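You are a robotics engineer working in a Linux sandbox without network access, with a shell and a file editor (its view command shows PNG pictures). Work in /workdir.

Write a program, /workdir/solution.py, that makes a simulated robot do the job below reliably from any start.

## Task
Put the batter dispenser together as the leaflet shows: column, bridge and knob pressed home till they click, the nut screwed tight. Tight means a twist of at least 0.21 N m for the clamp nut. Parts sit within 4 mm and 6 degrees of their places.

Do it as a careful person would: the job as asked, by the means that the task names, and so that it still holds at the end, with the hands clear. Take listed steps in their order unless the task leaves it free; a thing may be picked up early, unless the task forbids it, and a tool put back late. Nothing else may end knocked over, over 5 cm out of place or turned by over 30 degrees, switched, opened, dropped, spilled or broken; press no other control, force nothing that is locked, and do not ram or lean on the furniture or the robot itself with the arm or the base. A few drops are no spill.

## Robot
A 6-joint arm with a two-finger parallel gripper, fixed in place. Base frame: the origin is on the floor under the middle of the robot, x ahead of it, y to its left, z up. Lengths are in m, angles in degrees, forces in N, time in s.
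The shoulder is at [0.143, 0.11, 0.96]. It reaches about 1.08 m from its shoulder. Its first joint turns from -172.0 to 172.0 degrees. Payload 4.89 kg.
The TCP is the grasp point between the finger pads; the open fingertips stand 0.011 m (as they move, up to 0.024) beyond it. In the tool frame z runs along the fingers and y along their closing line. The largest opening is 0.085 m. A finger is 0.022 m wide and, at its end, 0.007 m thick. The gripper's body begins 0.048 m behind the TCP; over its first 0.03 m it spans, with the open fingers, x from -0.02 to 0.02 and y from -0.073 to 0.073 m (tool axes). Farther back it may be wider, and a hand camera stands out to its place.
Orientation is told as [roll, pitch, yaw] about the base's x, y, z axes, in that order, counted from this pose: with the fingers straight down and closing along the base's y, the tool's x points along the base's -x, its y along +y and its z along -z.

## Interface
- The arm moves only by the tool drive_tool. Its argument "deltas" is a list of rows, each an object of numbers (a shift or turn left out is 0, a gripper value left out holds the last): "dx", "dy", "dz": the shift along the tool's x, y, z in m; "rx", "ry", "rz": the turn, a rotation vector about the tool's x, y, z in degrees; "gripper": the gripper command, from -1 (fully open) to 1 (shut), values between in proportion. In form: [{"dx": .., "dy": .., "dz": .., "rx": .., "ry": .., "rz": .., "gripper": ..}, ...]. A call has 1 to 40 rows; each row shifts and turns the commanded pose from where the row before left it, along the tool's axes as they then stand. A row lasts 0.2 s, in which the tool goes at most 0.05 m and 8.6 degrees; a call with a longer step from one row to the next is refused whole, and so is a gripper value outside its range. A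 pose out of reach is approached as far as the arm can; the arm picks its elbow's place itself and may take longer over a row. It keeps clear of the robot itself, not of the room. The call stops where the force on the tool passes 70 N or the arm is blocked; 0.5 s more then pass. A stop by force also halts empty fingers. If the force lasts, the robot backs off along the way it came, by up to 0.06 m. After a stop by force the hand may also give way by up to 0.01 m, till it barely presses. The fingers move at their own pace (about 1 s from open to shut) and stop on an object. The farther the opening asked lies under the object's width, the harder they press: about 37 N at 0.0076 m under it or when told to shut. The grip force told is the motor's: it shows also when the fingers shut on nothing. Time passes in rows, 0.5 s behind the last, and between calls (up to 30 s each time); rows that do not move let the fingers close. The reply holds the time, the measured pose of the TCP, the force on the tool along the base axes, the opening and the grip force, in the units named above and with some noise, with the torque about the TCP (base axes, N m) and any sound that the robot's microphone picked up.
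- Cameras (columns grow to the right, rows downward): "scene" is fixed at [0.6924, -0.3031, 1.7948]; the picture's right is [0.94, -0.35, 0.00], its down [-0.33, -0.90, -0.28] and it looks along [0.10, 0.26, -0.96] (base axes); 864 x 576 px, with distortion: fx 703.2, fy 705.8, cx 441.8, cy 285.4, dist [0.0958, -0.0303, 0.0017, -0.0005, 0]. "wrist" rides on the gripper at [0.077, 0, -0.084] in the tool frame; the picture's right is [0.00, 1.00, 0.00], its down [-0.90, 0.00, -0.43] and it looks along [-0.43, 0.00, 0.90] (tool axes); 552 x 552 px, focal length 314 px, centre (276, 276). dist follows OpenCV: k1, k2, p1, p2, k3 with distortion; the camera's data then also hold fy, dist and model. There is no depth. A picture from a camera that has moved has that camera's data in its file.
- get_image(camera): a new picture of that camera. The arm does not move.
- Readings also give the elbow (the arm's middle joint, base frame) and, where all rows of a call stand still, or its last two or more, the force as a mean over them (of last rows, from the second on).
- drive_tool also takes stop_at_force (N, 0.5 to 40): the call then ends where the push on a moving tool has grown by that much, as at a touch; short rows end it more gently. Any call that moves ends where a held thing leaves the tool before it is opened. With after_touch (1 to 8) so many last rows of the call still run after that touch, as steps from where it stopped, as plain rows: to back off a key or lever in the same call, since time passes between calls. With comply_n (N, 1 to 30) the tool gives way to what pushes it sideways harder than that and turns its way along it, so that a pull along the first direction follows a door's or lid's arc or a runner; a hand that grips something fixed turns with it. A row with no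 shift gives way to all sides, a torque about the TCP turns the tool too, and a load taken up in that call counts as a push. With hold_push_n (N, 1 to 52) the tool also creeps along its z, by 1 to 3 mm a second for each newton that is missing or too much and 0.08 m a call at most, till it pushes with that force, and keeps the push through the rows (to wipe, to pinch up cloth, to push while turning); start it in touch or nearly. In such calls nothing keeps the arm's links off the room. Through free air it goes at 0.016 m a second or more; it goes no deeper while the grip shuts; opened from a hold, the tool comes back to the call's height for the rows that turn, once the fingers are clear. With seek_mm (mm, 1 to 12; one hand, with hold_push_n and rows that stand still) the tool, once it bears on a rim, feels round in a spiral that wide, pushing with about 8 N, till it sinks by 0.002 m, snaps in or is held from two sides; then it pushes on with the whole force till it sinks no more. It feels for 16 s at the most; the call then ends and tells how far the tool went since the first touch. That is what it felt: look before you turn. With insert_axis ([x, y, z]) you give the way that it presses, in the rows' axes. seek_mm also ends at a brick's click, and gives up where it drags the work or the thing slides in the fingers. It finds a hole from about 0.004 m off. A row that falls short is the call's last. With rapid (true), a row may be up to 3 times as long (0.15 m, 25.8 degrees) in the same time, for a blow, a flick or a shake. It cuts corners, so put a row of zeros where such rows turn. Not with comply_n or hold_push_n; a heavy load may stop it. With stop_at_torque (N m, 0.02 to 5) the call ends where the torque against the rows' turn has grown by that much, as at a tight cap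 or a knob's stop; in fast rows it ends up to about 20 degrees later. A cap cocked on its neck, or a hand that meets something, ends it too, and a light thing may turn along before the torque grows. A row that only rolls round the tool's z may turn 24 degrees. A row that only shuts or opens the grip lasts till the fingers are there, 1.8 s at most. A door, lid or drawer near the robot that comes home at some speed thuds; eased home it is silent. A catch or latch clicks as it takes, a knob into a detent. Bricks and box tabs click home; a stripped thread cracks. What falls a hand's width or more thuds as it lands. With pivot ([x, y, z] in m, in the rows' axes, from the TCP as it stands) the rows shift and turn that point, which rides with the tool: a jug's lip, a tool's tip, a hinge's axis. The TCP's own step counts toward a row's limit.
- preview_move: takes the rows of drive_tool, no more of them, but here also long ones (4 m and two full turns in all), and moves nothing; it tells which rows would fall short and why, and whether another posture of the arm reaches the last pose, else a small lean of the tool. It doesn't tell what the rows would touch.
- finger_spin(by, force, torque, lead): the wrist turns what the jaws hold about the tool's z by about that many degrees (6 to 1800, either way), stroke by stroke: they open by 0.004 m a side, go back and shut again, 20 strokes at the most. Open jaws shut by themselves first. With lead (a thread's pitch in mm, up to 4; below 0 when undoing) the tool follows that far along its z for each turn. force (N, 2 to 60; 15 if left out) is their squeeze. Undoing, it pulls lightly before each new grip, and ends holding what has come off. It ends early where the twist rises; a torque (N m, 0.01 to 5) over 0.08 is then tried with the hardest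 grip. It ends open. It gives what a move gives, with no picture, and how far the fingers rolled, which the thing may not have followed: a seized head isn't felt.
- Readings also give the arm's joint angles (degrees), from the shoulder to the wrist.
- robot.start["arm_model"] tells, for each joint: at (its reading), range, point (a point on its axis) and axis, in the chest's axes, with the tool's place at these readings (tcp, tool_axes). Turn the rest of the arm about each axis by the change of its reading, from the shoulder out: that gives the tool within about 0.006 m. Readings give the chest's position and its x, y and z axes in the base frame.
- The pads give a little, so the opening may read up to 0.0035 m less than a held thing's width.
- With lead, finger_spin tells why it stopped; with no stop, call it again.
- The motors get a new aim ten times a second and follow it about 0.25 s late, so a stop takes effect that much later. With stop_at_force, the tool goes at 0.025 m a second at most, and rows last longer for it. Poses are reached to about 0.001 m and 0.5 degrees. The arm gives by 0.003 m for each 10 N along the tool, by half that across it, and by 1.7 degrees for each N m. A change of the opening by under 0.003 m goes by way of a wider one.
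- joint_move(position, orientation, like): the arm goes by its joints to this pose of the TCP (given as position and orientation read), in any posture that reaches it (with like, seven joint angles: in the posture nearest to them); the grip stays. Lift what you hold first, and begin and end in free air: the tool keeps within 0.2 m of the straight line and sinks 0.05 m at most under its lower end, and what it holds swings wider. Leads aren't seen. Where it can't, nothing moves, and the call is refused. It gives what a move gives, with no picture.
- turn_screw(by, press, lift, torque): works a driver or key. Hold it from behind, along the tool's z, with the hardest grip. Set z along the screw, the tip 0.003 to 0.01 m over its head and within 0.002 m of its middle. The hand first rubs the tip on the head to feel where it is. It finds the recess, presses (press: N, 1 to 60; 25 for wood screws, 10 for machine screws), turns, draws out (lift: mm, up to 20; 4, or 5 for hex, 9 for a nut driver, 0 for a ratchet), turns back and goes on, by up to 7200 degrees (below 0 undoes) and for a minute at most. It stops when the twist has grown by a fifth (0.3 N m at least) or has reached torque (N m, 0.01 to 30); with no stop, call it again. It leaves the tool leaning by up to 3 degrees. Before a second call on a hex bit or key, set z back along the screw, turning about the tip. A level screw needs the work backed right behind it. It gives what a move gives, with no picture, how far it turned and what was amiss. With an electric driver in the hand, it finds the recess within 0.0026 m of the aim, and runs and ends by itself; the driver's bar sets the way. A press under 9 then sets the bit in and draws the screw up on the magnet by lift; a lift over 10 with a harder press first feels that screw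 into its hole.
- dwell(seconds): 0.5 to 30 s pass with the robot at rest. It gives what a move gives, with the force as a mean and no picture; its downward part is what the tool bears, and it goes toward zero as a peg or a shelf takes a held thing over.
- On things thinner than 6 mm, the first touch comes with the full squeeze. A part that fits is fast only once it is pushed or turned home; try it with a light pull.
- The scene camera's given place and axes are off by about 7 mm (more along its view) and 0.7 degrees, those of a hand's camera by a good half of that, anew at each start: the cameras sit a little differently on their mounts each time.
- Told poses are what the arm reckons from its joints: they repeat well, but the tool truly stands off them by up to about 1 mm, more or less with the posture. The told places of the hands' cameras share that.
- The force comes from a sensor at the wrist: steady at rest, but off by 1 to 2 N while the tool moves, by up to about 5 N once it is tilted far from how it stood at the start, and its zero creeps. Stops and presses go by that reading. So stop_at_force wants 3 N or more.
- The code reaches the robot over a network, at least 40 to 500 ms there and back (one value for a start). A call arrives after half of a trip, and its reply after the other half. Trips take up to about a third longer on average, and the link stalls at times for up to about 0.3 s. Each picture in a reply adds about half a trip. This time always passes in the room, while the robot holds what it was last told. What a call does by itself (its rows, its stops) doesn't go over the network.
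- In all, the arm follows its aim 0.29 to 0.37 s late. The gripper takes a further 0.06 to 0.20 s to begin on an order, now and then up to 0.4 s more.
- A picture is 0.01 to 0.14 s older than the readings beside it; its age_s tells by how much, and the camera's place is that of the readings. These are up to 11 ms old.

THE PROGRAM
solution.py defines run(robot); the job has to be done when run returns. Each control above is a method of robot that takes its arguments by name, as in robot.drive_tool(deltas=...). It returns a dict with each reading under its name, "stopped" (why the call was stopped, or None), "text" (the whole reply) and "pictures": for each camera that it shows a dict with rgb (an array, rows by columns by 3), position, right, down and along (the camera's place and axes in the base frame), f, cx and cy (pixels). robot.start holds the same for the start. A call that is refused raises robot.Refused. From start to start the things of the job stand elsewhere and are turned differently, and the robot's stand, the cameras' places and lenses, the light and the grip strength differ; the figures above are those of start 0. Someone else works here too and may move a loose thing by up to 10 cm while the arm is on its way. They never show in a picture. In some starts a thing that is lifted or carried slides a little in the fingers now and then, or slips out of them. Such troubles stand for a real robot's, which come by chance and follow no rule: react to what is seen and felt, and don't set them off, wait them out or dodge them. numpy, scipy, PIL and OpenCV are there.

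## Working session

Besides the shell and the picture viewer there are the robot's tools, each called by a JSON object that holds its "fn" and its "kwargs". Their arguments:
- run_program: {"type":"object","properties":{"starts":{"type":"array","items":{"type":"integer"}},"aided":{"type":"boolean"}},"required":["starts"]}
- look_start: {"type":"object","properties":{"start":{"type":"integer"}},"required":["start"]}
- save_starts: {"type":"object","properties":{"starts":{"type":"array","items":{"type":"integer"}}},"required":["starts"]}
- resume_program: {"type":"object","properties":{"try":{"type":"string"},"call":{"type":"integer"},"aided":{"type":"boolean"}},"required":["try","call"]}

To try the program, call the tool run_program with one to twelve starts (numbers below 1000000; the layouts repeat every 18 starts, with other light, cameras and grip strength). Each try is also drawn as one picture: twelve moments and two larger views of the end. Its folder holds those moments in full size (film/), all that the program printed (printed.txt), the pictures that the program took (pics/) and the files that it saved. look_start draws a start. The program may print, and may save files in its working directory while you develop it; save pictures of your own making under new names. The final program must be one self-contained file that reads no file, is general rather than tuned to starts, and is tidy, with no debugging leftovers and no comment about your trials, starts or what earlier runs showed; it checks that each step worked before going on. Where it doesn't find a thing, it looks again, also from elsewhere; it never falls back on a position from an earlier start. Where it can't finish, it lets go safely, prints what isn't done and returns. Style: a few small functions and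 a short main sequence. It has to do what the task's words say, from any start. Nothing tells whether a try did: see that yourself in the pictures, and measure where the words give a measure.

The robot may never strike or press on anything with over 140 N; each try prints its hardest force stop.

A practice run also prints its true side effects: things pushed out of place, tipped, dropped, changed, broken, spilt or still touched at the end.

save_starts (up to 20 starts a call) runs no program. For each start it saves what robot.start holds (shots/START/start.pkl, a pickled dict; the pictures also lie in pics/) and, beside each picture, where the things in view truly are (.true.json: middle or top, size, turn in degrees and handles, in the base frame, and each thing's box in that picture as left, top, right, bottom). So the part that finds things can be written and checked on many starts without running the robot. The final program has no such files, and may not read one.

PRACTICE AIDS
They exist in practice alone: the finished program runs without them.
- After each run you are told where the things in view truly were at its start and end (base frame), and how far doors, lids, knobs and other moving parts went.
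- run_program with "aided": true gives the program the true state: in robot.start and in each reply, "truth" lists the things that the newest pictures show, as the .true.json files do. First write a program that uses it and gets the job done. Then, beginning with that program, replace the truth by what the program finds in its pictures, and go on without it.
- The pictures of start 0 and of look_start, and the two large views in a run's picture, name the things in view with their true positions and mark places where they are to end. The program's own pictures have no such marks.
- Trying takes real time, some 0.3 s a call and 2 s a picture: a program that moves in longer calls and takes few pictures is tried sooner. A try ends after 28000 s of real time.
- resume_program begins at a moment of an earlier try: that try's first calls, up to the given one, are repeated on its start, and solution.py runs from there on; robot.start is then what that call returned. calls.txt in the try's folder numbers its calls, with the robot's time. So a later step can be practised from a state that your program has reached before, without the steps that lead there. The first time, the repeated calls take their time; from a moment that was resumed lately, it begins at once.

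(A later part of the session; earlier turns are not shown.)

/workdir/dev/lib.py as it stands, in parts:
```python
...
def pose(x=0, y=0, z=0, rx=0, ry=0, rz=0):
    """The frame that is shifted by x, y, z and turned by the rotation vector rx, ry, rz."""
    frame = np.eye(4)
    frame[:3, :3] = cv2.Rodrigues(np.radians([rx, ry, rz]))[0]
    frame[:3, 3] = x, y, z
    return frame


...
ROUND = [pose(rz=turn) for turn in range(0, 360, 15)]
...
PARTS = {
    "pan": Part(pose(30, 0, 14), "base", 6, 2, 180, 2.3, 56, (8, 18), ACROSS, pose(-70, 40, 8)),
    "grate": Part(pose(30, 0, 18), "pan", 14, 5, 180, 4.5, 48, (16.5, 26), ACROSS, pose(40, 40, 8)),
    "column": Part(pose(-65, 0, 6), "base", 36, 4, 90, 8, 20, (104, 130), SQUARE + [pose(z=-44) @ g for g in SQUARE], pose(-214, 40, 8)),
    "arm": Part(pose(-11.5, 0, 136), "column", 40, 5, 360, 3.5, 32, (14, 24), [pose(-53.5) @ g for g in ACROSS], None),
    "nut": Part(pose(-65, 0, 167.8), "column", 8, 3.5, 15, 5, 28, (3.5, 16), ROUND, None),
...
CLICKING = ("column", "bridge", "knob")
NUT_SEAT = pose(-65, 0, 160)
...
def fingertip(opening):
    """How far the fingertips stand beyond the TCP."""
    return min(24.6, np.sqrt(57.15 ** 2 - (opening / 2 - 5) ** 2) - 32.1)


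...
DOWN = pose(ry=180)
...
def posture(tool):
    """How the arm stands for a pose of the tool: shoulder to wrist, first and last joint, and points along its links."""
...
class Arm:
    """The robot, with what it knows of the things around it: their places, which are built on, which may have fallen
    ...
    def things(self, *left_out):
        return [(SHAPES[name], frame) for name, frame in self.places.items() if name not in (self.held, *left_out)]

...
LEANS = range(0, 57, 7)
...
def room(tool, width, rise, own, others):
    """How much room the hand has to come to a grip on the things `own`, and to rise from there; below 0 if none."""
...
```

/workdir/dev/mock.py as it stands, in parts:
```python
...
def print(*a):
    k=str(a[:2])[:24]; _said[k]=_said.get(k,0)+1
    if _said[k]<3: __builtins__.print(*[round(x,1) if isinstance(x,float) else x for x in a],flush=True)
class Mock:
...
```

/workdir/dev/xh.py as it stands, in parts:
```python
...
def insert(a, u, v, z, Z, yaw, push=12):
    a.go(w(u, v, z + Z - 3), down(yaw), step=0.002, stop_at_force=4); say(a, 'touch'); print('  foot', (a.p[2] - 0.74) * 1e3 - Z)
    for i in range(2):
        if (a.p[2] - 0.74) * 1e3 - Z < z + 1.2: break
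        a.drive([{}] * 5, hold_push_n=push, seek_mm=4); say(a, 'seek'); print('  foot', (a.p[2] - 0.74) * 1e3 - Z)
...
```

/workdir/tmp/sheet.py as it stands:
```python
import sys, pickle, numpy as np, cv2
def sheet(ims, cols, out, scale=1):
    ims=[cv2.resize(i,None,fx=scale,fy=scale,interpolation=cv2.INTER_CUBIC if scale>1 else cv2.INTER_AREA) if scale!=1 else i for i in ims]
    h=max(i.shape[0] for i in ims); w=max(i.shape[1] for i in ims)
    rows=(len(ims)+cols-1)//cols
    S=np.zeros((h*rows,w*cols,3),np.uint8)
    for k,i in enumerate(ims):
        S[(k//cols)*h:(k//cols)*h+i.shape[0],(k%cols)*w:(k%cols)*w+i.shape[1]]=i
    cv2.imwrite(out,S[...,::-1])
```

```bash
cd /workdir && cat dev/src/e_find.py dev/src/f_plan.py dev/src/z_dev.py
```

```text
# ---------------------------------------------------------------- finding the things

BENCH_HEIGHT = 740
AS_EXPECTED, BORNE_OUT = 0.3, 0.4
FLAT, FREE = (4, 4, 0.2, 0, 0, 3), (6, 6, 8, 10, 10, 5)
LEANING = ("pan", "arm", "rod")


def tilt(frame):
    return np.degrees(np.arccos(np.clip(frame[2, 2], -1, 1)))


def middle(name, frame):
    return put(frame, SHAPES[name].middle)


def resting(name, attitude, step):
    """The frames of a thing that lies in the given way with its middle over the origin, at each turn that differs."""
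    foot = put(attitude, skin(SHAPES[name]))[:, 2].min()
    rest = pose(*-middle(name, attitude)[:2], -foot) @ attitude
    symmetry = PARTS[name].symmetry if name in PARTS and abs(attitude[2, 2]) > 0.99 else 360
    return [pose(rz=turn) @ rest for turn in np.arange(0, symmetry if symmetry > 15 else 1, step)]


def recognise(arm, name, guesses, views, needed=BORNE_OUT):
    """Fit the guesses to the pictures, and note the best as the thing's place if the pictures bear it out.
    A thing is taken to lie as guessed, but for shift and turn, unless near pictures show clearly that it doesn't."""
    shape, others, options = SHAPES[name], arm.things(name), [(0, 0, None)]
    for guess in guesses:
        spot = middle(name, guess)
        near = name in PARTS and all(norm(view.frame[:3, 3] - spot) < 400 for view in views) and len(views) == 2
        fits = [(FLAT, (4, 3, 2), 0.03 if name in LEANING else 0.15), (FREE, (9, 6, 4, 3, 2), 0)]
        for slack, reaches, favour in fits[:1 + (near or name == "arm")]:
            frame = fit(shape, guess, views, others, slack, reaches, pose(*spot))[0]
            options.append((support(shape, frame, views, others), favour, frame))
    score, _, frame = max(options, key=lambda option: option[0] + option[1])
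    dev_seen(arm, name, frame, score, views, options)  # DEV
    if score > needed:
        arm.places[name] = frame
    return score > needed


def nearby(name, frame, views, others, radius=9, turns=(-6, -4, -2, 0, 2, 4, 6)):
    """The likeliest frame of a thing within a small shift and turn of the given one, after its score."""
    pivot, shifts = pose(*middle(name, frame)), grid(*[np.arange(-radius, radius + 1, 1.0)] * 2)
    turned = [pivot @ pose(rz=turn) @ inv(pivot) @ frame for turn in turns]
    return likeliest(SHAPES[name], np.vstack([spread(f, f[:3, 3] + shifts) for f in turned]), views, others)


def confirm(arm, name, views, radius=9):
    """See whether the thing is near its known place, and note just where."""
    return recognise(arm, name, [nearby(name, arm.places[name], views, arm.things(name), radius)[1]], views, AS_EXPECTED)


def still_there(arm, name, view):
    """Whether a picture shows the thing at its known place."""
    others = arm.things(name) + ([(SHAPES[arm.held], arm.tool @ arm.in_hand)] if arm.held else [])
    score, frame = nearby(name, arm.places[name], [view], others, 12, [0])
    dev_there(arm, name, frame, score, view)  # DEV
    return score > 0.12 and apart(arm.places[name], frame)[0] < 3.5


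def ground(arm, name):
    """The spots on the bench, the board and the base where a thing could lie."""
    spots = put(arm.places["board"], grid(np.arange(-480, 430, 2.5), np.arange(-140, 370, 2.5)))
    for under, top in (("board", 8), ("base", 20)):
        if under != name:
            spots[(abs(put(inv(arm.places[under]), spots)) < SHAPES[under].high)[:, :2].all(axis=1), 2] += top
    for spot in arm.empty:
        spots = spots[norm((spots - spot)[:, :2], axis=1) > 15]
    left_out = arm.built if name == "base" else ["base"]
    return spots[distances(arm.things(name, "board", *left_out), spots + (0, 0, 9), 6) >= 6]


def search(arm, name, views):
    """Find a thing in the pictures: where it was last, or else lying anywhere on and around the board."""
    views = [view.without(arm.things(name, "bench")) for view in views]
    if name in arm.places and name not in arm.upset and confirm(arm, name, views):
        return True
    known = [arm.places.pop(name)] if name in arm.places else []
    if known and name in PARTS:
        arm.upset.add(name)
    guesses, spots, step = [], ground(arm, name), max(3, 250 / SHAPES[name].high[:2].max())
    if name in arm.upset:
        known += [arm.places[on] @ at for on, at in (("base", PARTS[name].seat), ("board", PARTS[name].home)) if at is not None]
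        guesses += [nearby(name, frame, views, arm.things(name))[1] for frame in known]
        for attitude in FALLEN.get(name, ()):
            guesses += sweep(name, resting(name, attitude, 500 / norm(SHAPES[name].high - SHAPES[name].low)), spots, views)[:6]
    upright = sweep(name, resting(name, pose(), step), spots, views)[:8]
    if name == "arm":
        tilts = [pose(z=12, rx=rx, ry=ry) for rx, ry in product((-16, 0, 16), (-9, 0, 9))]
        guesses += [guess @ pose(rz=turn) @ tipped for guess in upright[:2] for turn in (0, 180) for tipped in tilts]
    return recognise(arm, name, upright + guesses, views)


def overview(arm, turn=0, aside=0):
    """Pictures from high over the base and along the draining board."""
    spots = put(arm.places["board"], np.array([(0, 175, 70), (-260, aside, 0), (0, aside - 30, 0), (250, aside - 40, 0)]))
    return [view for spot in spots for view in arm.look_at(spot, 230, [turn])]


def survey(arm, needed, views=None):
    """Look over the bench and find the parts that are still loose; look from elsewhere till the needed ones are found."""
    names = sorted(set(PARTS) - set(arm.built), key=lambda name: (name not in arm.places or name in arm.upset, name))
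    for turn, aside in ((0, 0), (80, 120), (-80, -50), (0, 220)):
        views = views or overview(arm, turn, aside)
        dev_survey(arm, views)  # DEV
        names = [name for name in names if not search(arm, name, views)]
        if not set(names) & set(needed):
            return
        views = None
        arm.upset.update(names)
    raise Failure(f"the {' and the '.join(names)} can't be found")


def inspect(arm, name):
    """Take a near picture of a thing's place from each of two sides."""
    frame = arm.places[name]
    arm.grip(85)
    return arm.look_at(np.r_[middle(name, frame)[:2], put(frame, skin(SHAPES[name]))[:, 2].max()], 105, (-90, 90))


def find_handle(arm, views):
    """Note which way the hopper's handle points."""
    frame = arm.places["hopper"]
    others = arm.things("hopper") + [(BOWL, frame)]
    views = [view.without(arm.things("hopper", "bench")) for view in views]
    sectors = np.array([frame @ pose(rz=turn) for turn in range(360)]).reshape(18, 20, 4, 4)
    options = [likeliest(HANDLE, frames, views, others) for frames in sectors]
    dev_handle(arm, options, views)  # DEV
    arm.places["hopper"] = max(options, key=lambda option: option[0])[1]


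def locate(arm, name):
    """Find just where a part is, from near by."""
    for _ in range(5):
        if name not in arm.places:
            survey(arm, [name])
        spot, views = middle(name, arm.places[name]), inspect(arm, name)
        if not search(arm, name, views):
            arm.empty.append(spot)
        elif norm(middle(name, arm.places[name]) - spot) < 15:
            arm.empty = []
            return find_handle(arm, views) if name == "hopper" else None
    arm.empty = []
    raise Trouble(f"the {name} isn't where it was seen")


def find_stand(arm):
    """Find the base anew, with all that is built on it. Tells whether it has been moved."""
    base = arm.places["base"]
    found = search(arm, "base", arm.look_at(base[:3, 3], 330, (-90, 90)))
    shift = arm.places.get("base", base) @ inv(base)
    arm.places["base"] = base
    if not found:
        raise Trouble("the base doesn't show")
    arm.places.update({name: shift @ arm.places[name] for name in arm.built})
    return apart(base, arm.places["base"])[0] > 3


def find_base(arm):
    """Find the base in the scene camera's picture, moving the arm out of the way if need be."""
    spots = grid(np.arange(-300, 1200, 4), np.arange(-1000, 1000, 4), [BENCH_HEIGHT])
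    picture = arm.robot.start["pictures"]["scene"]
    for _ in range(3):
        views = [View(picture)]
        if recognise(arm, "base", sweep("base", resting("base", pose(), 5), spots, views)[:6], views):
            return
        arm.travel(pose(rz=25) @ drawn_in(pose(z=max(0, 1200 - arm.tool[2, 3])) @ arm.tool))
        picture = arm.robot.get_image(camera="scene")["pictures"]["scene"]
    raise Failure("the base can't be found")


def set_board(arm, board):
    arm.places.update(bench=board, board=board)
    arm.places.update({name: board @ part.home for name, part in PARTS.items() if part.home is not None})


def calibrate(arm):
    """Look at the base from several sides, to learn its place and how the hand camera sits on its mount."""
    set_board(arm, arm.places["base"] @ pose(y=-175))
    views = arm.look_at(arm.places["base"][:3, 3], 250)
    confirm(arm, "base", views, radius=36)
    base = arm.places["base"]
    set_board(arm, base @ pose(y=-175))
    top = put(base, np.array([0, 0, 20]))
    views += arm.look_at(top, 130, lean=35) + arm.look_at(top, 85, (-135, -45, 45, 135))
    dev_calibration(arm, views)  # DEV
    for reaches in ((30, 22, 16, 11, 7, 5), (4, 3, 2)):
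        base, shift = fit(SHAPES["base"], base, views, arm.things("base"), (10, 10, 10, 0, 0, 2), reaches,
                          mount_slack=(4, 4, 4, 0.4, 0.4, 0.4))
        arm.mount = arm.mount @ shift
        for view in views:
            view.shift(shift)
    dev_note("mount", numbers(base))  # DEV
    set_board(arm, base @ pose(y=-175))
    if not recognise(arm, "base", [base], views):
        raise Failure("the hand camera doesn't show the base")
    return views


def find_parts(arm):
    """Find the base, the draining board before it, and all the parts."""
    find_base(arm)
    views = calibrate(arm) + overview(arm)
    if not any(confirm(arm, "board", views[-4:], radius) for radius in (9, 45)):
        raise Failure("the draining board can't be found")
    set_board(arm, arm.places["board"])
    survey(arm, PARTS, views)


# ---------------------------------------------------------------- choosing a grip

BACK, LIFT, HOVER, SLACK, HOLDER = 70, 32, 26, 14, 18
LEANS = range(0, 57, 7)


def grasp(grip, width, band, lean):
    """The tool's frame for a grip, leaning about the closing line, with no corner of a fingertip past the band."""
    inset = min(13, (band[1] - band[0]) / 2)
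    corner = inset * abs(np.cos(np.radians(lean))) + 11 * abs(np.sin(np.radians(lean)))
    height = band[0] + corner if abs(lean) < 100 else band[1] - corner
    return grip @ pose(z=height, ry=lean) @ DOWN @ pose(z=inset - fingertip(width))


def holds(name, frame, others):
    """The tool's frames, in the part's own, for all grips that suit the way it lies."""
    part = PARTS[name]
    corners = grid((-11, 11), (0, -part.width / 2 - SLACK, part.width / 2 + SLACK), [fingertip(part.width)])
    for grip, lean in product(part.grips, {*LEANS, *np.negative(LEANS)}):
        x, y, z = (frame @ grip)[2, :3]
        tool = frame @ grasp(grip, part.width, part.band, 7 * round(np.degrees(np.arctan2(x, z)) / 7) + lean)
        if tilt(frame) < 45:
            yield inv(frame) @ tool
        elif abs(y) < 0.4:
            for _ in range(5):
                tool = pose(z=2 - distances(others, put(tool, corners), 2).min()) @ tool
            if put(tool, corners[:2])[:, 2].min() < (frame @ grip @ pose(z=np.mean(part.band)))[2, 3] - 2.5:
                yield inv(frame) @ tool


def room(tool, width, rise, own, others):
    """How much room the hand has to come to a grip on the things `own`, and to rise from there; below 0 if none."""
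    shut, wide = skin(hand(width)), skin(hand(width + SLACK))
    if tool[2, 2] > -0.5 or abs(posture(tool).roll) > ROLL or posture(pose(z=rise + 5) @ tool).stretch > STRETCH:
        return -1
    checks = [(tool @ pose(z=-back), wide, own + others) for back in (0, BACK + 5, 25, 50)]
    checks += [(pose(z=up) @ tool, shut, others) for up in (0, rise / 2, rise)]
    if any(clearance(*check, limit=2) < 0.7 for check in checks):
        return -1
    return clearance(tool @ pose(z=-12), wide, others, limit=12)


def alike(name, frame):
    """The frames in which the part lies just as it does in this one."""
    return np.array([frame @ pose(rz=turn) for turn in range(0, 360, PARTS[name].symmetry)])


def seats(arm, name):
    """The frames in which the part sits right: in line with the part that guides it, and turned as the base is."""
    guide, base = PARTS[name].guide, arm.places["base"]
    seat = base @ PARTS[name].seat
    if guide in MOUTHS:
        mouth = np.array(MOUTHS[guide])
        seat[:2, 3] += (put(arm.places[guide], mouth) - put(base @ PARTS[guide].seat, mouth))[:2]
    return alike(name, seat)


def spare_places(arm, name):
    """Frames in which the part can be put by: first standing, then on its side with its top toward the robot."""
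    spots = put(arm.places["board"], np.vstack([grid((-215, -170, 170, 230), (170, 230, 290)), grid((-330, 310), (-70, 40))]))
    spots = sorted(spots, key=lambda spot: norm(spot - SHOULDER))
    standing = [pose(*spot) @ rest for spot in spots for rest in resting(name, pose(), 30)]
    lying = [pose(*spot) @ rest for spot in spots for rest in resting(name, SIDE, 30) if rest[:2, 2] @ unit(SHOULDER - spot)[:2] > 0.85]
    if name == "rod":
        yield arm.places["board"] @ PARTS["rod"].home
    for frame in standing * (name != "rod") + lying:
        points = put(frame, skin(SHAPES[name]))
        points[:, 2] = np.maximum(points[:, 2], frame[2, 3] + 25)
        if distances(arm.things(name), points, 25).min() > 20:
            yield frame


def effort(tool, goal):
    """A small cost for turning the tool far, and for taking the last joint far from its middle."""
    return apart(tool, goal)[1] / 250 + abs(posture(goal).roll) / 400


def best_grip(arm, name, start, goals, rise):
    """The most upright and balanced grip that has room both at the start and at one of the goals; None if there is none."""
    width, shape, others = PARTS[name].width, SHAPES[name], arm.things(name)
    best, at_goal = (-np.inf, None), {}

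    def cost(tool):
        leans = tilt(start @ tool @ DOWN) + min(tilt(frame) for frame in goals @ tool @ DOWN)
        lever = abs(tool[2, 3] - shape.middle[2]) * norm(start[:2, 2])
        return leans / 14 + lever / 20 + abs(posture(start @ tool).roll) / 400

    for tool in sorted(holds(name, start, others), key=cost):
        if best[0] > 17 - cost(tool):
            break
        here = room(start @ tool, width, LIFT, [(shape, start)], others)
        for goal in goals if here > 0 else ():
            key = tuple(np.round(goal @ tool, 2).ravel())
            if key not in at_goal:
                at_goal[key] = room(goal @ tool, width, rise, [(shape, goal)], others)
            if at_goal[key] > 0:
                score = min(here, 9) + min(at_goal[key], 9) - cost(tool) - effort(start @ tool, goal @ tool)
                best = max(best, (score, tool), key=lambda option: option[0])
    return best[1]


def plan(arm, name):
    """A grip that takes the part to its seat. Failing that, a grip and a spare place that bring it a step nearer."""
    start, goals, rise = arm.places[name], seats(arm, name), PARTS[name].entry + HOVER
    if (tool := best_grip(arm, name, start, goals, rise)) is not None:
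        return tool, None
    for spare in spare_places(arm, name):
        nearer = tilt(start) > 45 if tilt(spare) > 45 else best_grip(arm, name, spare, goals, rise) is not None
        if nearer and (tool := best_grip(arm, name, start, alike(name, spare), HOLDER + HOVER)) is not None:
            return tool, spare
    arm.empty.append(middle(name, arm.places.pop(name)))
    raise Trouble(f"there is no way to grip the {name} where it was seen")


def within_reach(arm, goals, rise):
    """The one of the goals to which the held part is best taken as it sits in the fingers; None if there is none."""
    options = [(min(room(tool, PARTS[arm.held].width, rise, [], arm.things()), 9), effort(arm.tool, tool), goal)
               for goal in goals for tool in [goal @ inv(arm.in_hand)]]
    return max((option for option in options if option[0] > 0), key=lambda option: option[0] - option[1], default=[None])[-1]


import pickle, time, traceback
np.set_printoptions(suppress=True, precision=1, linewidth=170, floatmode="fixed")
DEV = dict(pics=[], log=[], truth={}, t0=time.process_time(), arm=None, calls=0, text=[], grip=0, nut=[])
NAMES = {'drip pan': 'pan', 'drip grate': 'grate', 'ring arm': 'arm', 'batter hopper': 'hopper', 'plunger rod': 'rod', 'return spring': 'spring',
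         'stand column': 'column', 'clamp nut': 'nut', 'guide bridge': 'bridge', 'plunger knob': 'knob', 'draining board': 'board'}
DROP_FROM, DROP_COUNT = list(PARTS), 0
MIDDLE = {'hopper': (18, 0, 53.5)}
def dev_note(*a):
    clock = DEV['arm'].reply['clock'] if DEV['arm'] else 0
    text = f"[{clock:.0f} #{DEV['calls']} p{len(DEV['pics']) - 1}] " + ' '.join(str(round(float(x), 2) if isinstance(x, float) else x) for x in a)
    DEV['text'].append(text)
    if a[0] in ('SCREWED', 'SLID', 'DROPPED'): print(text[:120])
    if a[0] == 'grip': DEV['grip'] = a[3]
def dev_truth(r):
    for t in r.get('truth') or []:
        if t['name'] in NAMES:
            k = NAMES[t['name']]; old = DEV['truth'].get(k); DEV['truth'][k] = t
            if old and DEV['arm'] and norm(np.subtract(old['centre'], t['centre'])) > 0.006 and k != DEV['arm'].held and k not in DEV.get('handled', ()):
                dev_note('TRUTH MOVED', k, (np.array(t['centre']) - old['centre']) * 1000, 'tilt', t['tilt'])
def dev_reply(arm):
    DEV['arm'] = arm
    if arm.held: DEV['handled'] = (arm.held,)
    if arm.reply.get('heard'): dev_note('HEARD', arm.reply['heard'], '->', arm.clicks)
    s = arm.reply['stopped']
    if s and 'as was asked' not in s: dev_note('STOP', s[:100])
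def dev_error(name, frame):
    t = DEV['truth'].get(name)
    if t is None or frame is None: return ''
    mid = np.array(MIDDLE.get(name, SHAPES[name].middle))
    return f"err {put(frame, mid) - np.array(t['centre']) * 1000} tilt {tilt(frame):.0f}/{t['tilt']}"
def dev_log(kind, arm, name, frame, views, **more):
    DEV['log'].append(dict(kind=kind, name=name, frame=frame, pics=[getattr(v, 'number', -1) for v in views], places=dict(arm.places), held=arm.held, built=list(arm.built),
                           in_hand=arm.in_hand, mount=arm.mount, tool=arm.tool, truth=dict(DEV['truth']), call=DEV['calls'], **more))
def dev_there(arm, name, frame, score, view):
    dev_log('there', arm, name, frame, [view], score=score)
    dev_note('there', name, float(score), numbers(inv(arm.places[name]) @ frame)[:2])
def dev_bottom(arm):
    if arm.held == 'spring': still_there(arm, 'rod', arm.look())
def dev_handle(arm, options, views):
    o = sorted(options, key=lambda o: -o[0]); yaw = lambda f: round(np.degrees(np.arctan2(f[1, 0], f[0, 0])))
    dev_log('handle', arm, 'hopper', o[0][1], views, score=o[0][0])
    dev_note('handle', *[f'{s:.2f}@{yaw(f)}' for s, f in o[:4]], 'true', DEV['truth'].get('hopper', {}).get('yaw'))
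def dev_seen(arm, name, frame, score, views, options):
    dev_log('seen', arm, name, frame, views, score=score, options=options, upset=set(arm.upset))
    last = arm.places.get(name)
    dev_note('seen', name, float(score), '/'.join(f'{o[0]:.2f}' for o in options[1:3]) if len(options) < 4 else f'of{len(options)}', '' if frame is None or last is None else numbers(inv(last) @ frame), dev_error(name, frame))
def dev_survey(arm, views): dev_log('survey', arm, None, None, views)
def dev_calibration(arm, views): dev_log('calibration', arm, None, None, views)
def dev_held(arm, view):
    dev_log('held', arm, arm.held, arm.tool @ arm.in_hand, [view], score=0)
    if arm.held in GLINTING: dev_note('held', arm.held, dev_error(arm.held, arm.tool @ arm.in_hand))
def dev_slid(arm, frame, pads, scores):
    DEV['log'][-1].update(frame=frame, score=max(scores))
    change = numbers(inv(pads) @ frame @ inv(arm.tool @ arm.in_hand) @ pads)
    dev_note('SLID' if abs(change).max() > 5 else 'held', arm.held, *map(float, scores), change, dev_error(arm.held, frame))
def dev_touch(arm, tag, seat):
    at = arm.tool @ arm.in_hand if arm.held else arm.tool
    dev_note(tag, arm.held or '', (at - seat)[:3, 3], 'F', np.array(arm.reply['wrist_force']), 'M', np.array(arm.reply['moment']) * 100, 'o', arm.opening, 'stop' if arm.reply['stopped'] else '')
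def dev_yaw(arm):
    return f"grip {DEV['grip']} torques {DEV['nut']}"
def dev_nut(arm, torques):
    T = DEV['truth']
    if T: arm.look()
    DEV['nut'].append((round(100 * max(torques)), round(T['nut']['yaw'] - T['arm']['yaw']) if T else 0))
    dev_note('tighten', [round(100 * t) for t in torques], DEV['nut'][-1])
def dev_failure(arm):
    dev_log('failure', arm, None, None, [])
def dev_verdict(arm):
    arm.robot.get_image(camera='scene'); T = DEV['truth']
    if 'column' not in T or 'pan' not in T: return
    base = pose(*np.array(T['column']['centre'][:2]) * 1000, 740, rz=numbers(arm.places['base'])[5]) @ pose(65); out = []
    for k, p in PARTS.items():
        if k in T:
            d = put(inv(base), np.array(T[k]['centre']) * 1000) - put(NUT_SEAT if k == 'nut' else p.seat, np.array(MIDDLE.get(k, SHAPES[k].middle)))
            y = (T[k]['yaw'] - numbers(base)[5] + p.symmetry / 2) % p.symmetry - p.symmetry / 2 if p.symmetry > 15 else 0
            out.append(f"{k} {norm(d):.1f}/{y:.0f}/{T[k]['tilt']}")
    print('END', ' '.join(out))
_look = Arm.look
def look(self, tool=None):
    v = _look(self, tool); v.number = len(DEV['pics']) - 1
    return v
Arm.look = look
class Spy:
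    def __init__(s, robot): s.robot = robot; s.start = robot.start; s.Refused = robot.Refused; dev_truth(robot.start)
    def seed(s):
        DEV['rng'] = np.random.default_rng(int(s.start['pictures']['wrist']['rgb'].sum())); DEV['drop'] = list(DEV['rng'].choice(DROP_FROM, DROP_COUNT, replace=False))
        return s
    def __getattr__(s, k):
        def call(**a):
            arm = DEV['arm']
            if k == 'drive_tool' and arm.held in DEV['drop'] and len(a) == 1 and len(a['deltas']) > 9 and a['deltas'][-1] == {}:
                DEV['drop'].remove(arm.held); n = int(DEV['rng'].integers(3, min(len(a['deltas']) - 2, 26)))
                r = s.robot.drive_tool(deltas=a['deltas'][:n] + [dict(a['deltas'][n], gripper=1 - 2 * (arm.opening + 7) / 85), a['deltas'][n + 1]])
                dev_note('DROPPED', arm.held, np.array(r['position']) * 1000, r.get('heard')); a = dict(deltas=[{'gripper': 1}])
            r = getattr(s.robot, k)(**a); DEV['calls'] += 1; dev_truth(r)
            if k == 'get_image':
                p = dict(r['pictures'][a['camera']]); p['rgb'] = cv2.imencode('.png', p['rgb'])[1]
                DEV['pics'].append(dict(p, tool=DEV['arm'].tool, opening=DEV['arm'].opening, truth=r.get('truth')))
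            return r
        return call
_run = run
def run(robot):
    try:
        _run(Spy(robot).seed()); dev_verdict(DEV['arm'])
    except Exception: print(traceback.format_exc()[-600:])
    print('clicks', DEV['arm'].clicks, 'cpu', round(time.process_time() - DEV['t0']), 'clock', DEV['arm'].reply['clock'])
    open('log.txt', 'w').write('\n'.join(DEV['text']) + '\n')
    pickle.dump(dict(pics=DEV['pics'], log=DEV['log']), open('log.pkl', 'wb'))
```

```bash
cd /workdir && export OMP_NUM_THREADS=1 && (timeout 560 python dev/mock.py 6 > tmp/m6.txt 2>&1 &) ; timeout 560 python dev/mock.py 10 > tmp/m10.txt 2>&1; sleep 5; tail -n 8 tmp/m6.txt | cut -c1-400; echo; tail -n 8 tmp/m10.txt | cut -c1-400
```

```text
[591 #266 p50] SCREWED 19 grip 40 torques [(30, 169)]
The nut took 0.30 N m.
END pan 0.1/-0/0 grate 0.5/-0/0 column 0.3/-0/0 arm 0.4/-0/0 nut 0.0/0/0 hopper 0.2/-0/0 rod 0.4/0/0 spring 0.4/0/0 bridge 0.5/-0/0 knob 0.4/0/0
clicks 3 cpu 172 clock 958.800000000054

  mock: released arm off seat [-318.52 -244.84 -135.69    0.13   -0.14   45.04] low 740.1
[655 #290 p56] SCREWED 19 grip 40 torques [(30, 185)]
The nut took 0.30 N m.
END pan 0.4/0/0 grate 0.1/-0/0 column 0.4/0/0 arm 0.4/0/0 nut 0.0/0/0 hopper 0.3/0/0 rod 0.4/0/0 spring 0.5/0/0 bridge 0.4/0/0 knob 0.5/0/0
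clicks 3 cpu 203 clock 1016.800000000061
```

```bash
cd /workdir && cat dev/build.py && sed -n 1,200p dev/mock.py | cut -c1-220 && cat dev/t.py | cut -c1-200
```

```text
import glob, sys, re
final = 'final' in sys.argv
src = ''.join(open(f).read() for f in sorted(glob.glob('/workdir/dev/src/*.py')) if not (final and 'z_dev' in f))
if final: src = ''.join(l for l in src.splitlines(True) if not l.rstrip().endswith('# DEV')).rstrip() + '\n'
open('/workdir/dev/lib.py' if 'lib' in sys.argv else '/workdir/solution.py', 'w').write(src)
print(len(src.splitlines()), 'lines')
"""python dev/mock.py LAYOUT [drop:name:rx,ry,rz:u,v] [slide:name:mm] [skip:name]  -- kinematic stand-in for logic tests"""
import sys, os; sys.path.insert(0,'/workdir/dev')
from t import *
import lib
COL=dict(bench=(120,120,122),board=(190,185,170),base=(120,175,150),arm=(165,50,45),knob=(160,30,30),pan=(170,170,172),grate=(50,50,52),column=(150,150,150),nut=(185,185,185),hopper=(135,135,135),rod=(160,158,155),spring
INV={v:k for k,v in NAMES.items()}
def render(cam,things,rng):
    f,c=314,276; u,v=np.meshgrid(np.arange(552.),np.arange(552.))
    d=(unit(np.stack([(u-c)/f,(v-c)/f,np.ones_like(u)],-1))@cam[:3,:3].T).astype(np.float32); o=cam[:3,3]
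    depth=np.where(d[...,2]<-1e-3,(740-o[2])/np.minimum(d[...,2],-1e-3),1e5); img=np.tile(np.array(COL['bench'],np.float32),(552,552,1))
    L=unit(np.array([.5,.25,.83]))
    for name,shape,fr in things:
        lo=put(inv(fr),o); ld=d@fr[:3,:3]
        with np.errstate(all='ignore'): a,b=(shape.low-lo)/ld,(shape.high-lo)/ld
        t0,t1=np.maximum(np.minimum(a,b).max(-1),5),np.maximum(a,b).min(-1); m=(t0<t1)&(t0<depth)
        idx=np.nonzero(m); t=t0[m]; e=t1[m]; dd=ld[m]; act=np.arange(len(t)); hit=np.zeros(len(t),bool)
        for _ in range(70):
            if not len(act): break
            s=shape.distance(lo+t[act,None]*dd[act]); h=s<0.04; hit[act[h]]=True; t[act]+=np.where(h,0,np.maximum(s,.08)); act=act[~h&(t[act]<e[act])]
        hit&=t<depth[idx]; p=lo+t[hit,None]*dd[hit]
        n=unit(np.stack([shape.distance(p+k*.1)-shape.distance(p-k*.1) for k in np.eye(3)],-1))@fr[:3,:3].T
        ii=(idx[0][hit],idx[1][hit]); depth[ii]=t[hit]; img[ii]=np.array(COL[name])*(0.62+0.45*(n@L)+(0 if name in('hand','board') else 0.006*np.minimum(p[:,2],30)-.12))[:,None]
    return np.clip(cv2.GaussianBlur(img,(0,0),.7)+rng.normal(0,1.5,img.shape),0,255).astype(np.uint8)
_said={}
def print(*a):
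    k=str(a[:2])[:24]; _said[k]=_said.get(k,0)+1
    if _said[k]<3: __builtins__.print(*[round(x,1) if isinstance(x,float) else x for x in a],flush=True)
class Mock:
    Refused=Exception
    def __init__(s,n,events):
        s.start=pickle.load(open(f'/workdir/shots/{n}/start.pkl','rb')); s.rng=np.random.default_rng(n); s.events=events
        T={NAMES[t['name']]:t for f in ('scene','wrist') for t in json.load(open(f'/workdir/shots/{n}/pics/000_{f}.true.json'))['things'] if t['name'] in NAMES}
        B=s.B=pose(*np.array(T['grate']['centre'][:2])*1000,740,0,0,-45)@pose(-40,-40); s.P={'board':B,'base':B@pose(0,175)}
        for i,(k,p) in enumerate(PARTS.items()):
            if p.home is not None: s.P[k]=B@p.home
            elif k in T:
                t=T[k]; s.P[k]=pose(*np.array(t['centre'])*1000,0,0,t['yaw'])@pose(z=-t['size'][2]*500)
                if k=='arm' and t['tilt']>3: s.P[k][2,3]=759
            else: s.P[k]=B@pose(20*i-60,-115)
        s.tool=Arm(s).tool; s.open=85; s.held=None; s.clock=0; s.turned=0; s.heard=[]; s.torque=0; s.snapped=set(); s.rows=0
    def seat(s,k): return s.P['base']@PARTS[k].seat
    def reply(s,stopped=None):
        h,s.heard=', '.join(s.heard),[]
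        return dict(position=s.tool[:3,3]/1000,orientation=Rotation.from_matrix(s.tool[:3,:3]@DOWN[:3,:3].T).as_euler('xyz',degrees=True),opening=s.open/1000,grip_force=40,wrist_force=[0,0,0],moment=[0,0,s.torque],stoppe
    def others(s): return [(SHAPES[k],f) for k,f in s.P.items() if k!=s.held]+[(SHAPES['bench'],s.B)]
    def jaws(s,w):
        if s.held and w>s.open: 
            if s.held=='nut' and s.on: s.torque=0
            elif apart(s.seat(s.held),s.P[s.held])[0]>1.5: print('  mock: released',s.held,'off seat',numbers(inv(s.seat(s.held))@s.P[s.held]),'low',put(s.P[s.held],skin(SHAPES[s.held]))[:,2].min())
            s.held=None
        if w<s.open and not s.held:
            tip=fingertip(w); pts=grid(np.arange(-10,11,2.),np.arange(-s.open/2,s.open/2,.25),np.arange(fingertip(s.open)-36,fingertip(s.open),2))
            for k in list(PARTS)[::-1]:
                y=pts[distances([(SHAPES[k],s.P[k])],put(s.tool,pts),1)<0,1]
                if len(y) and np.ptp(y)+.25>w:
                    s.open=np.ptp(y)+.25+(1.2 if k=='hopper' else 0); s.held=k; s.rows=0; s.on=k=='nut' and apart(s.seat(k),s.P[k])[0]<9
                    if not s.on: s.P[k]=s.tool@pose(y=-(y.max()+y.min())/2)@inv(s.tool)@s.P[k]
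                    s.rel=inv(s.tool)@s.P[k]; return
        if not s.held: s.open=w
    def drive_tool(s,deltas,stop_at_force=None,stop_at_torque=None,seek_mm=None,**o):
        assert 1<=len(deltas)<=40; s.clock+=.8
        if seek_mm:
            print('  mock: seek',s.held,numbers(inv(s.seat(s.held))@s.P[s.held])); d=(s.seat(s.held)-s.P[s.held])[:3,3]
            if norm(d[:2])<4: s.tool=pose(*d)@s.tool; s.P[s.held]=s.tool@s.rel
        for r in deltas:
            v=np.array([r.get(k,0) for k in('dx','dy','dz','rx','ry','rz')])*(1000,1000,1000,1,1,1); s.clock+=.2
            assert norm(v[:3])<=50 and norm(v[3:])<=8.6,v
            if 'gripper' in r: s.jaws((1-r['gripper'])/2*85); continue
            goal=s.tool@pose(*v); st=posture(goal)
            if st.stretch>814 or abs(st.roll)>175: print('  mock: OUT OF REACH',st.stretch,st.roll)
            n=int(norm(v[:3])/(.5 if stop_at_force else 15))+1
            for _ in range(n):
                new=s.tool@pose(*v/n); k=s.held; down=new[2,3]<s.tool[2,3]-1e-3
                if k=='nut' and s.on:
                    s.turned-=numbers(new@inv(s.tool))[5]; s.torque=np.clip((s.turned-2200)*.02,0,.4); s.turned=min(s.turned,2220); s.P[k][2,3]=740+167.8-7.8*min(1,s.turned/2200); s.tool=new
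                    if stop_at_torque and s.torque>stop_at_torque: return s.reply('torque, as was asked')
                    continue
                gap=distances(s.others(),put(new,skin(hand(round(s.open)))),1).min()
                if k:
                    f=new@s.rel; d=(f-s.seat(k))[:3,3]
                    if norm(d[:2])<1.6 and tilt(f)<3 and d[2]<PARTS[k].entry+5:
                        if d[2]<0 and down:
                            if k in CLICKING and k not in s.snapped: s.snapped.add(k); s.heard.append('snap')
                            return s.reply('seat, as was asked')
                    elif down or s.rows>12: gap=min(gap,distances(s.others(),put(f,skin(SHAPES[k])),1).min())
                if gap<-.15 and (down or gap<-1.5) and v[2]>-.1:
                    if not stop_at_force: print('  mock: HIT',gap,k); return s.reply('force passed 70 N')
                    return s.reply('touch, as was asked')
                s.tool=new
                if k: s.P[k]=new@s.rel
            if s.held and not s.on:
                s.rows+=1
                for e in s.events:
                    if e[1]==s.held and s.rows==14 and e[0] in('drop','slide'):
                        s.events.remove(e); k=s.held
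                        if e[0]=='slide': s.rel=inv(s.tool)@pose(z=-float(e[2]))@s.P[k]; break
                        rx,ry,rz=eval(e[2]); u,w=eval(e[3]); f=pose(rz=rz)@pose(ry=ry)@pose(rx=rx); f=pose(*put(s.B,np.array([u,w,200]))-put(f,SHAPES[k].middle))@f
                        while distances(s.others(),put(f,skin(SHAPES[k])),1).min()>0.2: f=pose(z=-.2)@f
                        s.P[k]=f; s.held=None; s.open=0; s.heard.append('thud'); return s.reply('the held thing left the tool')
        return s.reply()
    def get_image(s,camera):
        if camera=='scene': return dict(pictures=s.start['pictures'],truth=s.truth())
        cam=s.tool@pose(77,0,-84); cam[:3,:3]=s.tool[:3,:3]@Rotation.from_matrix(np.c_[[0,1,0],[-.9,0,-.43],[-.43,0,.9]]).as_matrix()
        rgb=render(cam@pose(3,-2,2,.2,.1,0),[('hand',hand(round(s.open)),s.tool)]+[(k,SHAPES[k],f) for k,f in list(s.P.items())[::-1]],s.rng)
        return dict(pictures=dict(wrist=dict(rgb=rgb,position=cam[:3,3]/1000,right=cam[:3,0],down=cam[:3,1],along=cam[:3,2],f=314,cx=276,cy=276)),truth=s.truth())
    def truth(s): return [dict(name=INV[k],centre=(put(f,np.array(MIDDLE.get(k,SHAPES[k].middle)))/1000).tolist(),tilt=round(tilt(f)),yaw=np.degrees(np.arctan2(f[1,0],f[0,0]))) for k,f in s.P.items() if k!='base']
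if __name__=='__main__':
    n=int(sys.argv[1]); m=Mock(n,[a.split(':') for a in sys.argv[2:]]); d=f'/workdir/runs/900_start{os.environ.get("TAG",n)}'; os.makedirs(d,exist_ok=True); os.chdir(d)
    lib.run(m)
import sys, pickle, time, json; sys.path[:0]=['/workdir/tmp','/workdir/dev']
from lib import *
from sheet import sheet
np.set_printoptions(suppress=True, precision=2, linewidth=160)
def over(v, items, others=(), k=4, pad=14, box=None, gam=0.75, dots=True):
    px=[v.project(f, v.visible(s,f,[o for o in list(items)+list(others) if o[0] is not s])[:,:3]) for s,f in items]
    px=np.concatenate(px)
    if box is None:
        if not len(px): return np.zeros((50,50,3),np.uint8)
        box=(int(max(0,px.real.min()-pad)),int(max(0,px.imag.min()-pad)),int(px.real.max()+pad),int(px.imag.max()+pad))
    x0,y0,x1,y1=box
    if k>20: k=k/max(x1-x0,y1-y0)
    im=cv2.resize((255*(np.clip(v.image[y0:y1,x0:x1],0,255)/255)**gam).astype(np.uint8),None,fx=k,fy=k,interpolation=cv2.INTER_CUBIC)
    if dots:
      for u in (px-(x0+1j*y0)+.5+.5j)*k-.5-.5j: cv2.circle(im,(int(u.real*8),int(u.imag*8)),9,(255,255,0),-1,cv2.LINE_AA,3)
    return im
import glob
class Run:
    def __init__(s, n):
        a=str(n).split('_'); s.dir=glob.glob(f'/workdir/runs/{int(a[0]):03d}_'+('start'+a[1] if len(a)>1 else '*'))[0]; d=pickle.load(open(s.dir+'/log.pkl','rb')); s.pics=d['pics']; s.log=d['log']; s.
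    def view(s,i,mount=None):
        p=dict(s.pics[i]); p['rgb']=cv2.imdecode(p['rgb'],1)
        if 'dist' in p: return View(p)
        m=s.mount if mount is None else mount; v=View(p,p['tool'],m if m[0,3]>50 else inv(p['tool'])@told_place(p)@m,p['opening']); v.number=i; v.tool=p['tool']; v.opening=p['opening']; v.truth={NAMES
    def others(s,e):
        o=[(SHAPES[k],f) for k,f in e['places'].items() if k not in (e['name'],e['held'])]
        if e['held'] and e['held']!=e['name']: o.append((SHAPES[e['held']],e['tool']@e['in_hand']))
        return o
    def show(s,e,k=460,full=False,j=-1,**kw):
        v=s.view(e['pics'][j]); im=over(v,[(SHAPES[e['name']],e['frame'])],s.others(e),k=k,box=(0,0,552,552) if full else None,**kw)
        cv2.putText(im,f"{e['kind']} {e['name']} p{e['pics'][j]} {e.get('score',0):.2f}",(4,14),0,0.5,(0,255,255),1); return im
```

```bash
cd /workdir && export OMP_NUM_THREADS=1 && cat > tmp/pr.py <<'E'
import sys; sys.path.insert(0,'/workdir/dev')
from mock import *
import lib
for n in (10,13,11,4,17,1,3,5):
    m=Mock(n,[]); arm=Arm(m); arm.places=dict(bench=m.B,board=m.B,base=m.P['base'])
    out=[]
    for k,p in PARTS.items():
        arm.places[k]=m.P['base']@(NUT_SEAT if k=='nut' else p.seat)
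        for name in CLICKING:
            if name not in arm.places or k in('pan','grate'): continue
            spot = arm.places[name] @ {"column": pose(z=170), "bridge": pose(-30, 0, 19), "knob": pose(z=30)}[name]
            r=None
            for lean, grip in product(LEANS, sorted(ROUND, key=lambda grip: abs(posture(spot @ grip @ DOWN).roll))):
                tool = spot @ grip @ pose(ry=lean) @ DOWN @ pose(x=11 if lean else 0, z=-fingertip(0))
                if room(pose(z=4) @ tool, 0, 12, [], arm.things()) > 5: r=lean; break
            out.append(f"{name[0]}/{k[:2]}:{r}")
    __builtins__.print(n,*out)
E
python tmp/pr.py; python dev/build.py; cp -r dev/src dev/src_v4
```

```text
10 c/co:14 c/ar:14 c/nu:14 c/ho:14 c/ro:14 c/sp:14 c/br:14 b/br:28 c/kn:14 b/kn:56 k/kn:35
13 c/co:0 c/ar:0 c/nu:0 c/ho:0 c/ro:0 c/sp:0 c/br:0 b/br:14 c/kn:0 b/kn:56 k/kn:21
11 c/co:7 c/ar:7 c/nu:7 c/ho:7 c/ro:7 c/sp:7 c/br:7 b/br:21 c/kn:7 b/kn:56 k/kn:21
4 c/co:7 c/ar:7 c/nu:7 c/ho:7 c/ro:7 c/sp:7 c/br:7 b/br:21 c/kn:7 b/kn:56 k/kn:21
17 c/co:7 c/ar:7 c/nu:7 c/ho:7 c/ro:7 c/sp:7 c/br:7 b/br:21 c/kn:7 b/kn:56 k/kn:21
1 c/co:0 c/ar:0 c/nu:0 c/ho:0 c/ro:0 c/sp:0 c/br:0 b/br:14 c/kn:0 b/kn:56 k/kn:14
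3 c/co:0 c/ar:0 c/nu:0 c/ho:0 c/ro:0 c/sp:0 c/br:0 b/br:14 c/kn:0 b/kn:56 k/kn:21
5 c/co:0 c/ar:0 c/nu:0 c/ho:0 c/ro:0 c/sp:0 c/br:0 b/br:0 c/kn:0 b/kn:56 k/kn:0
1299 lines
```

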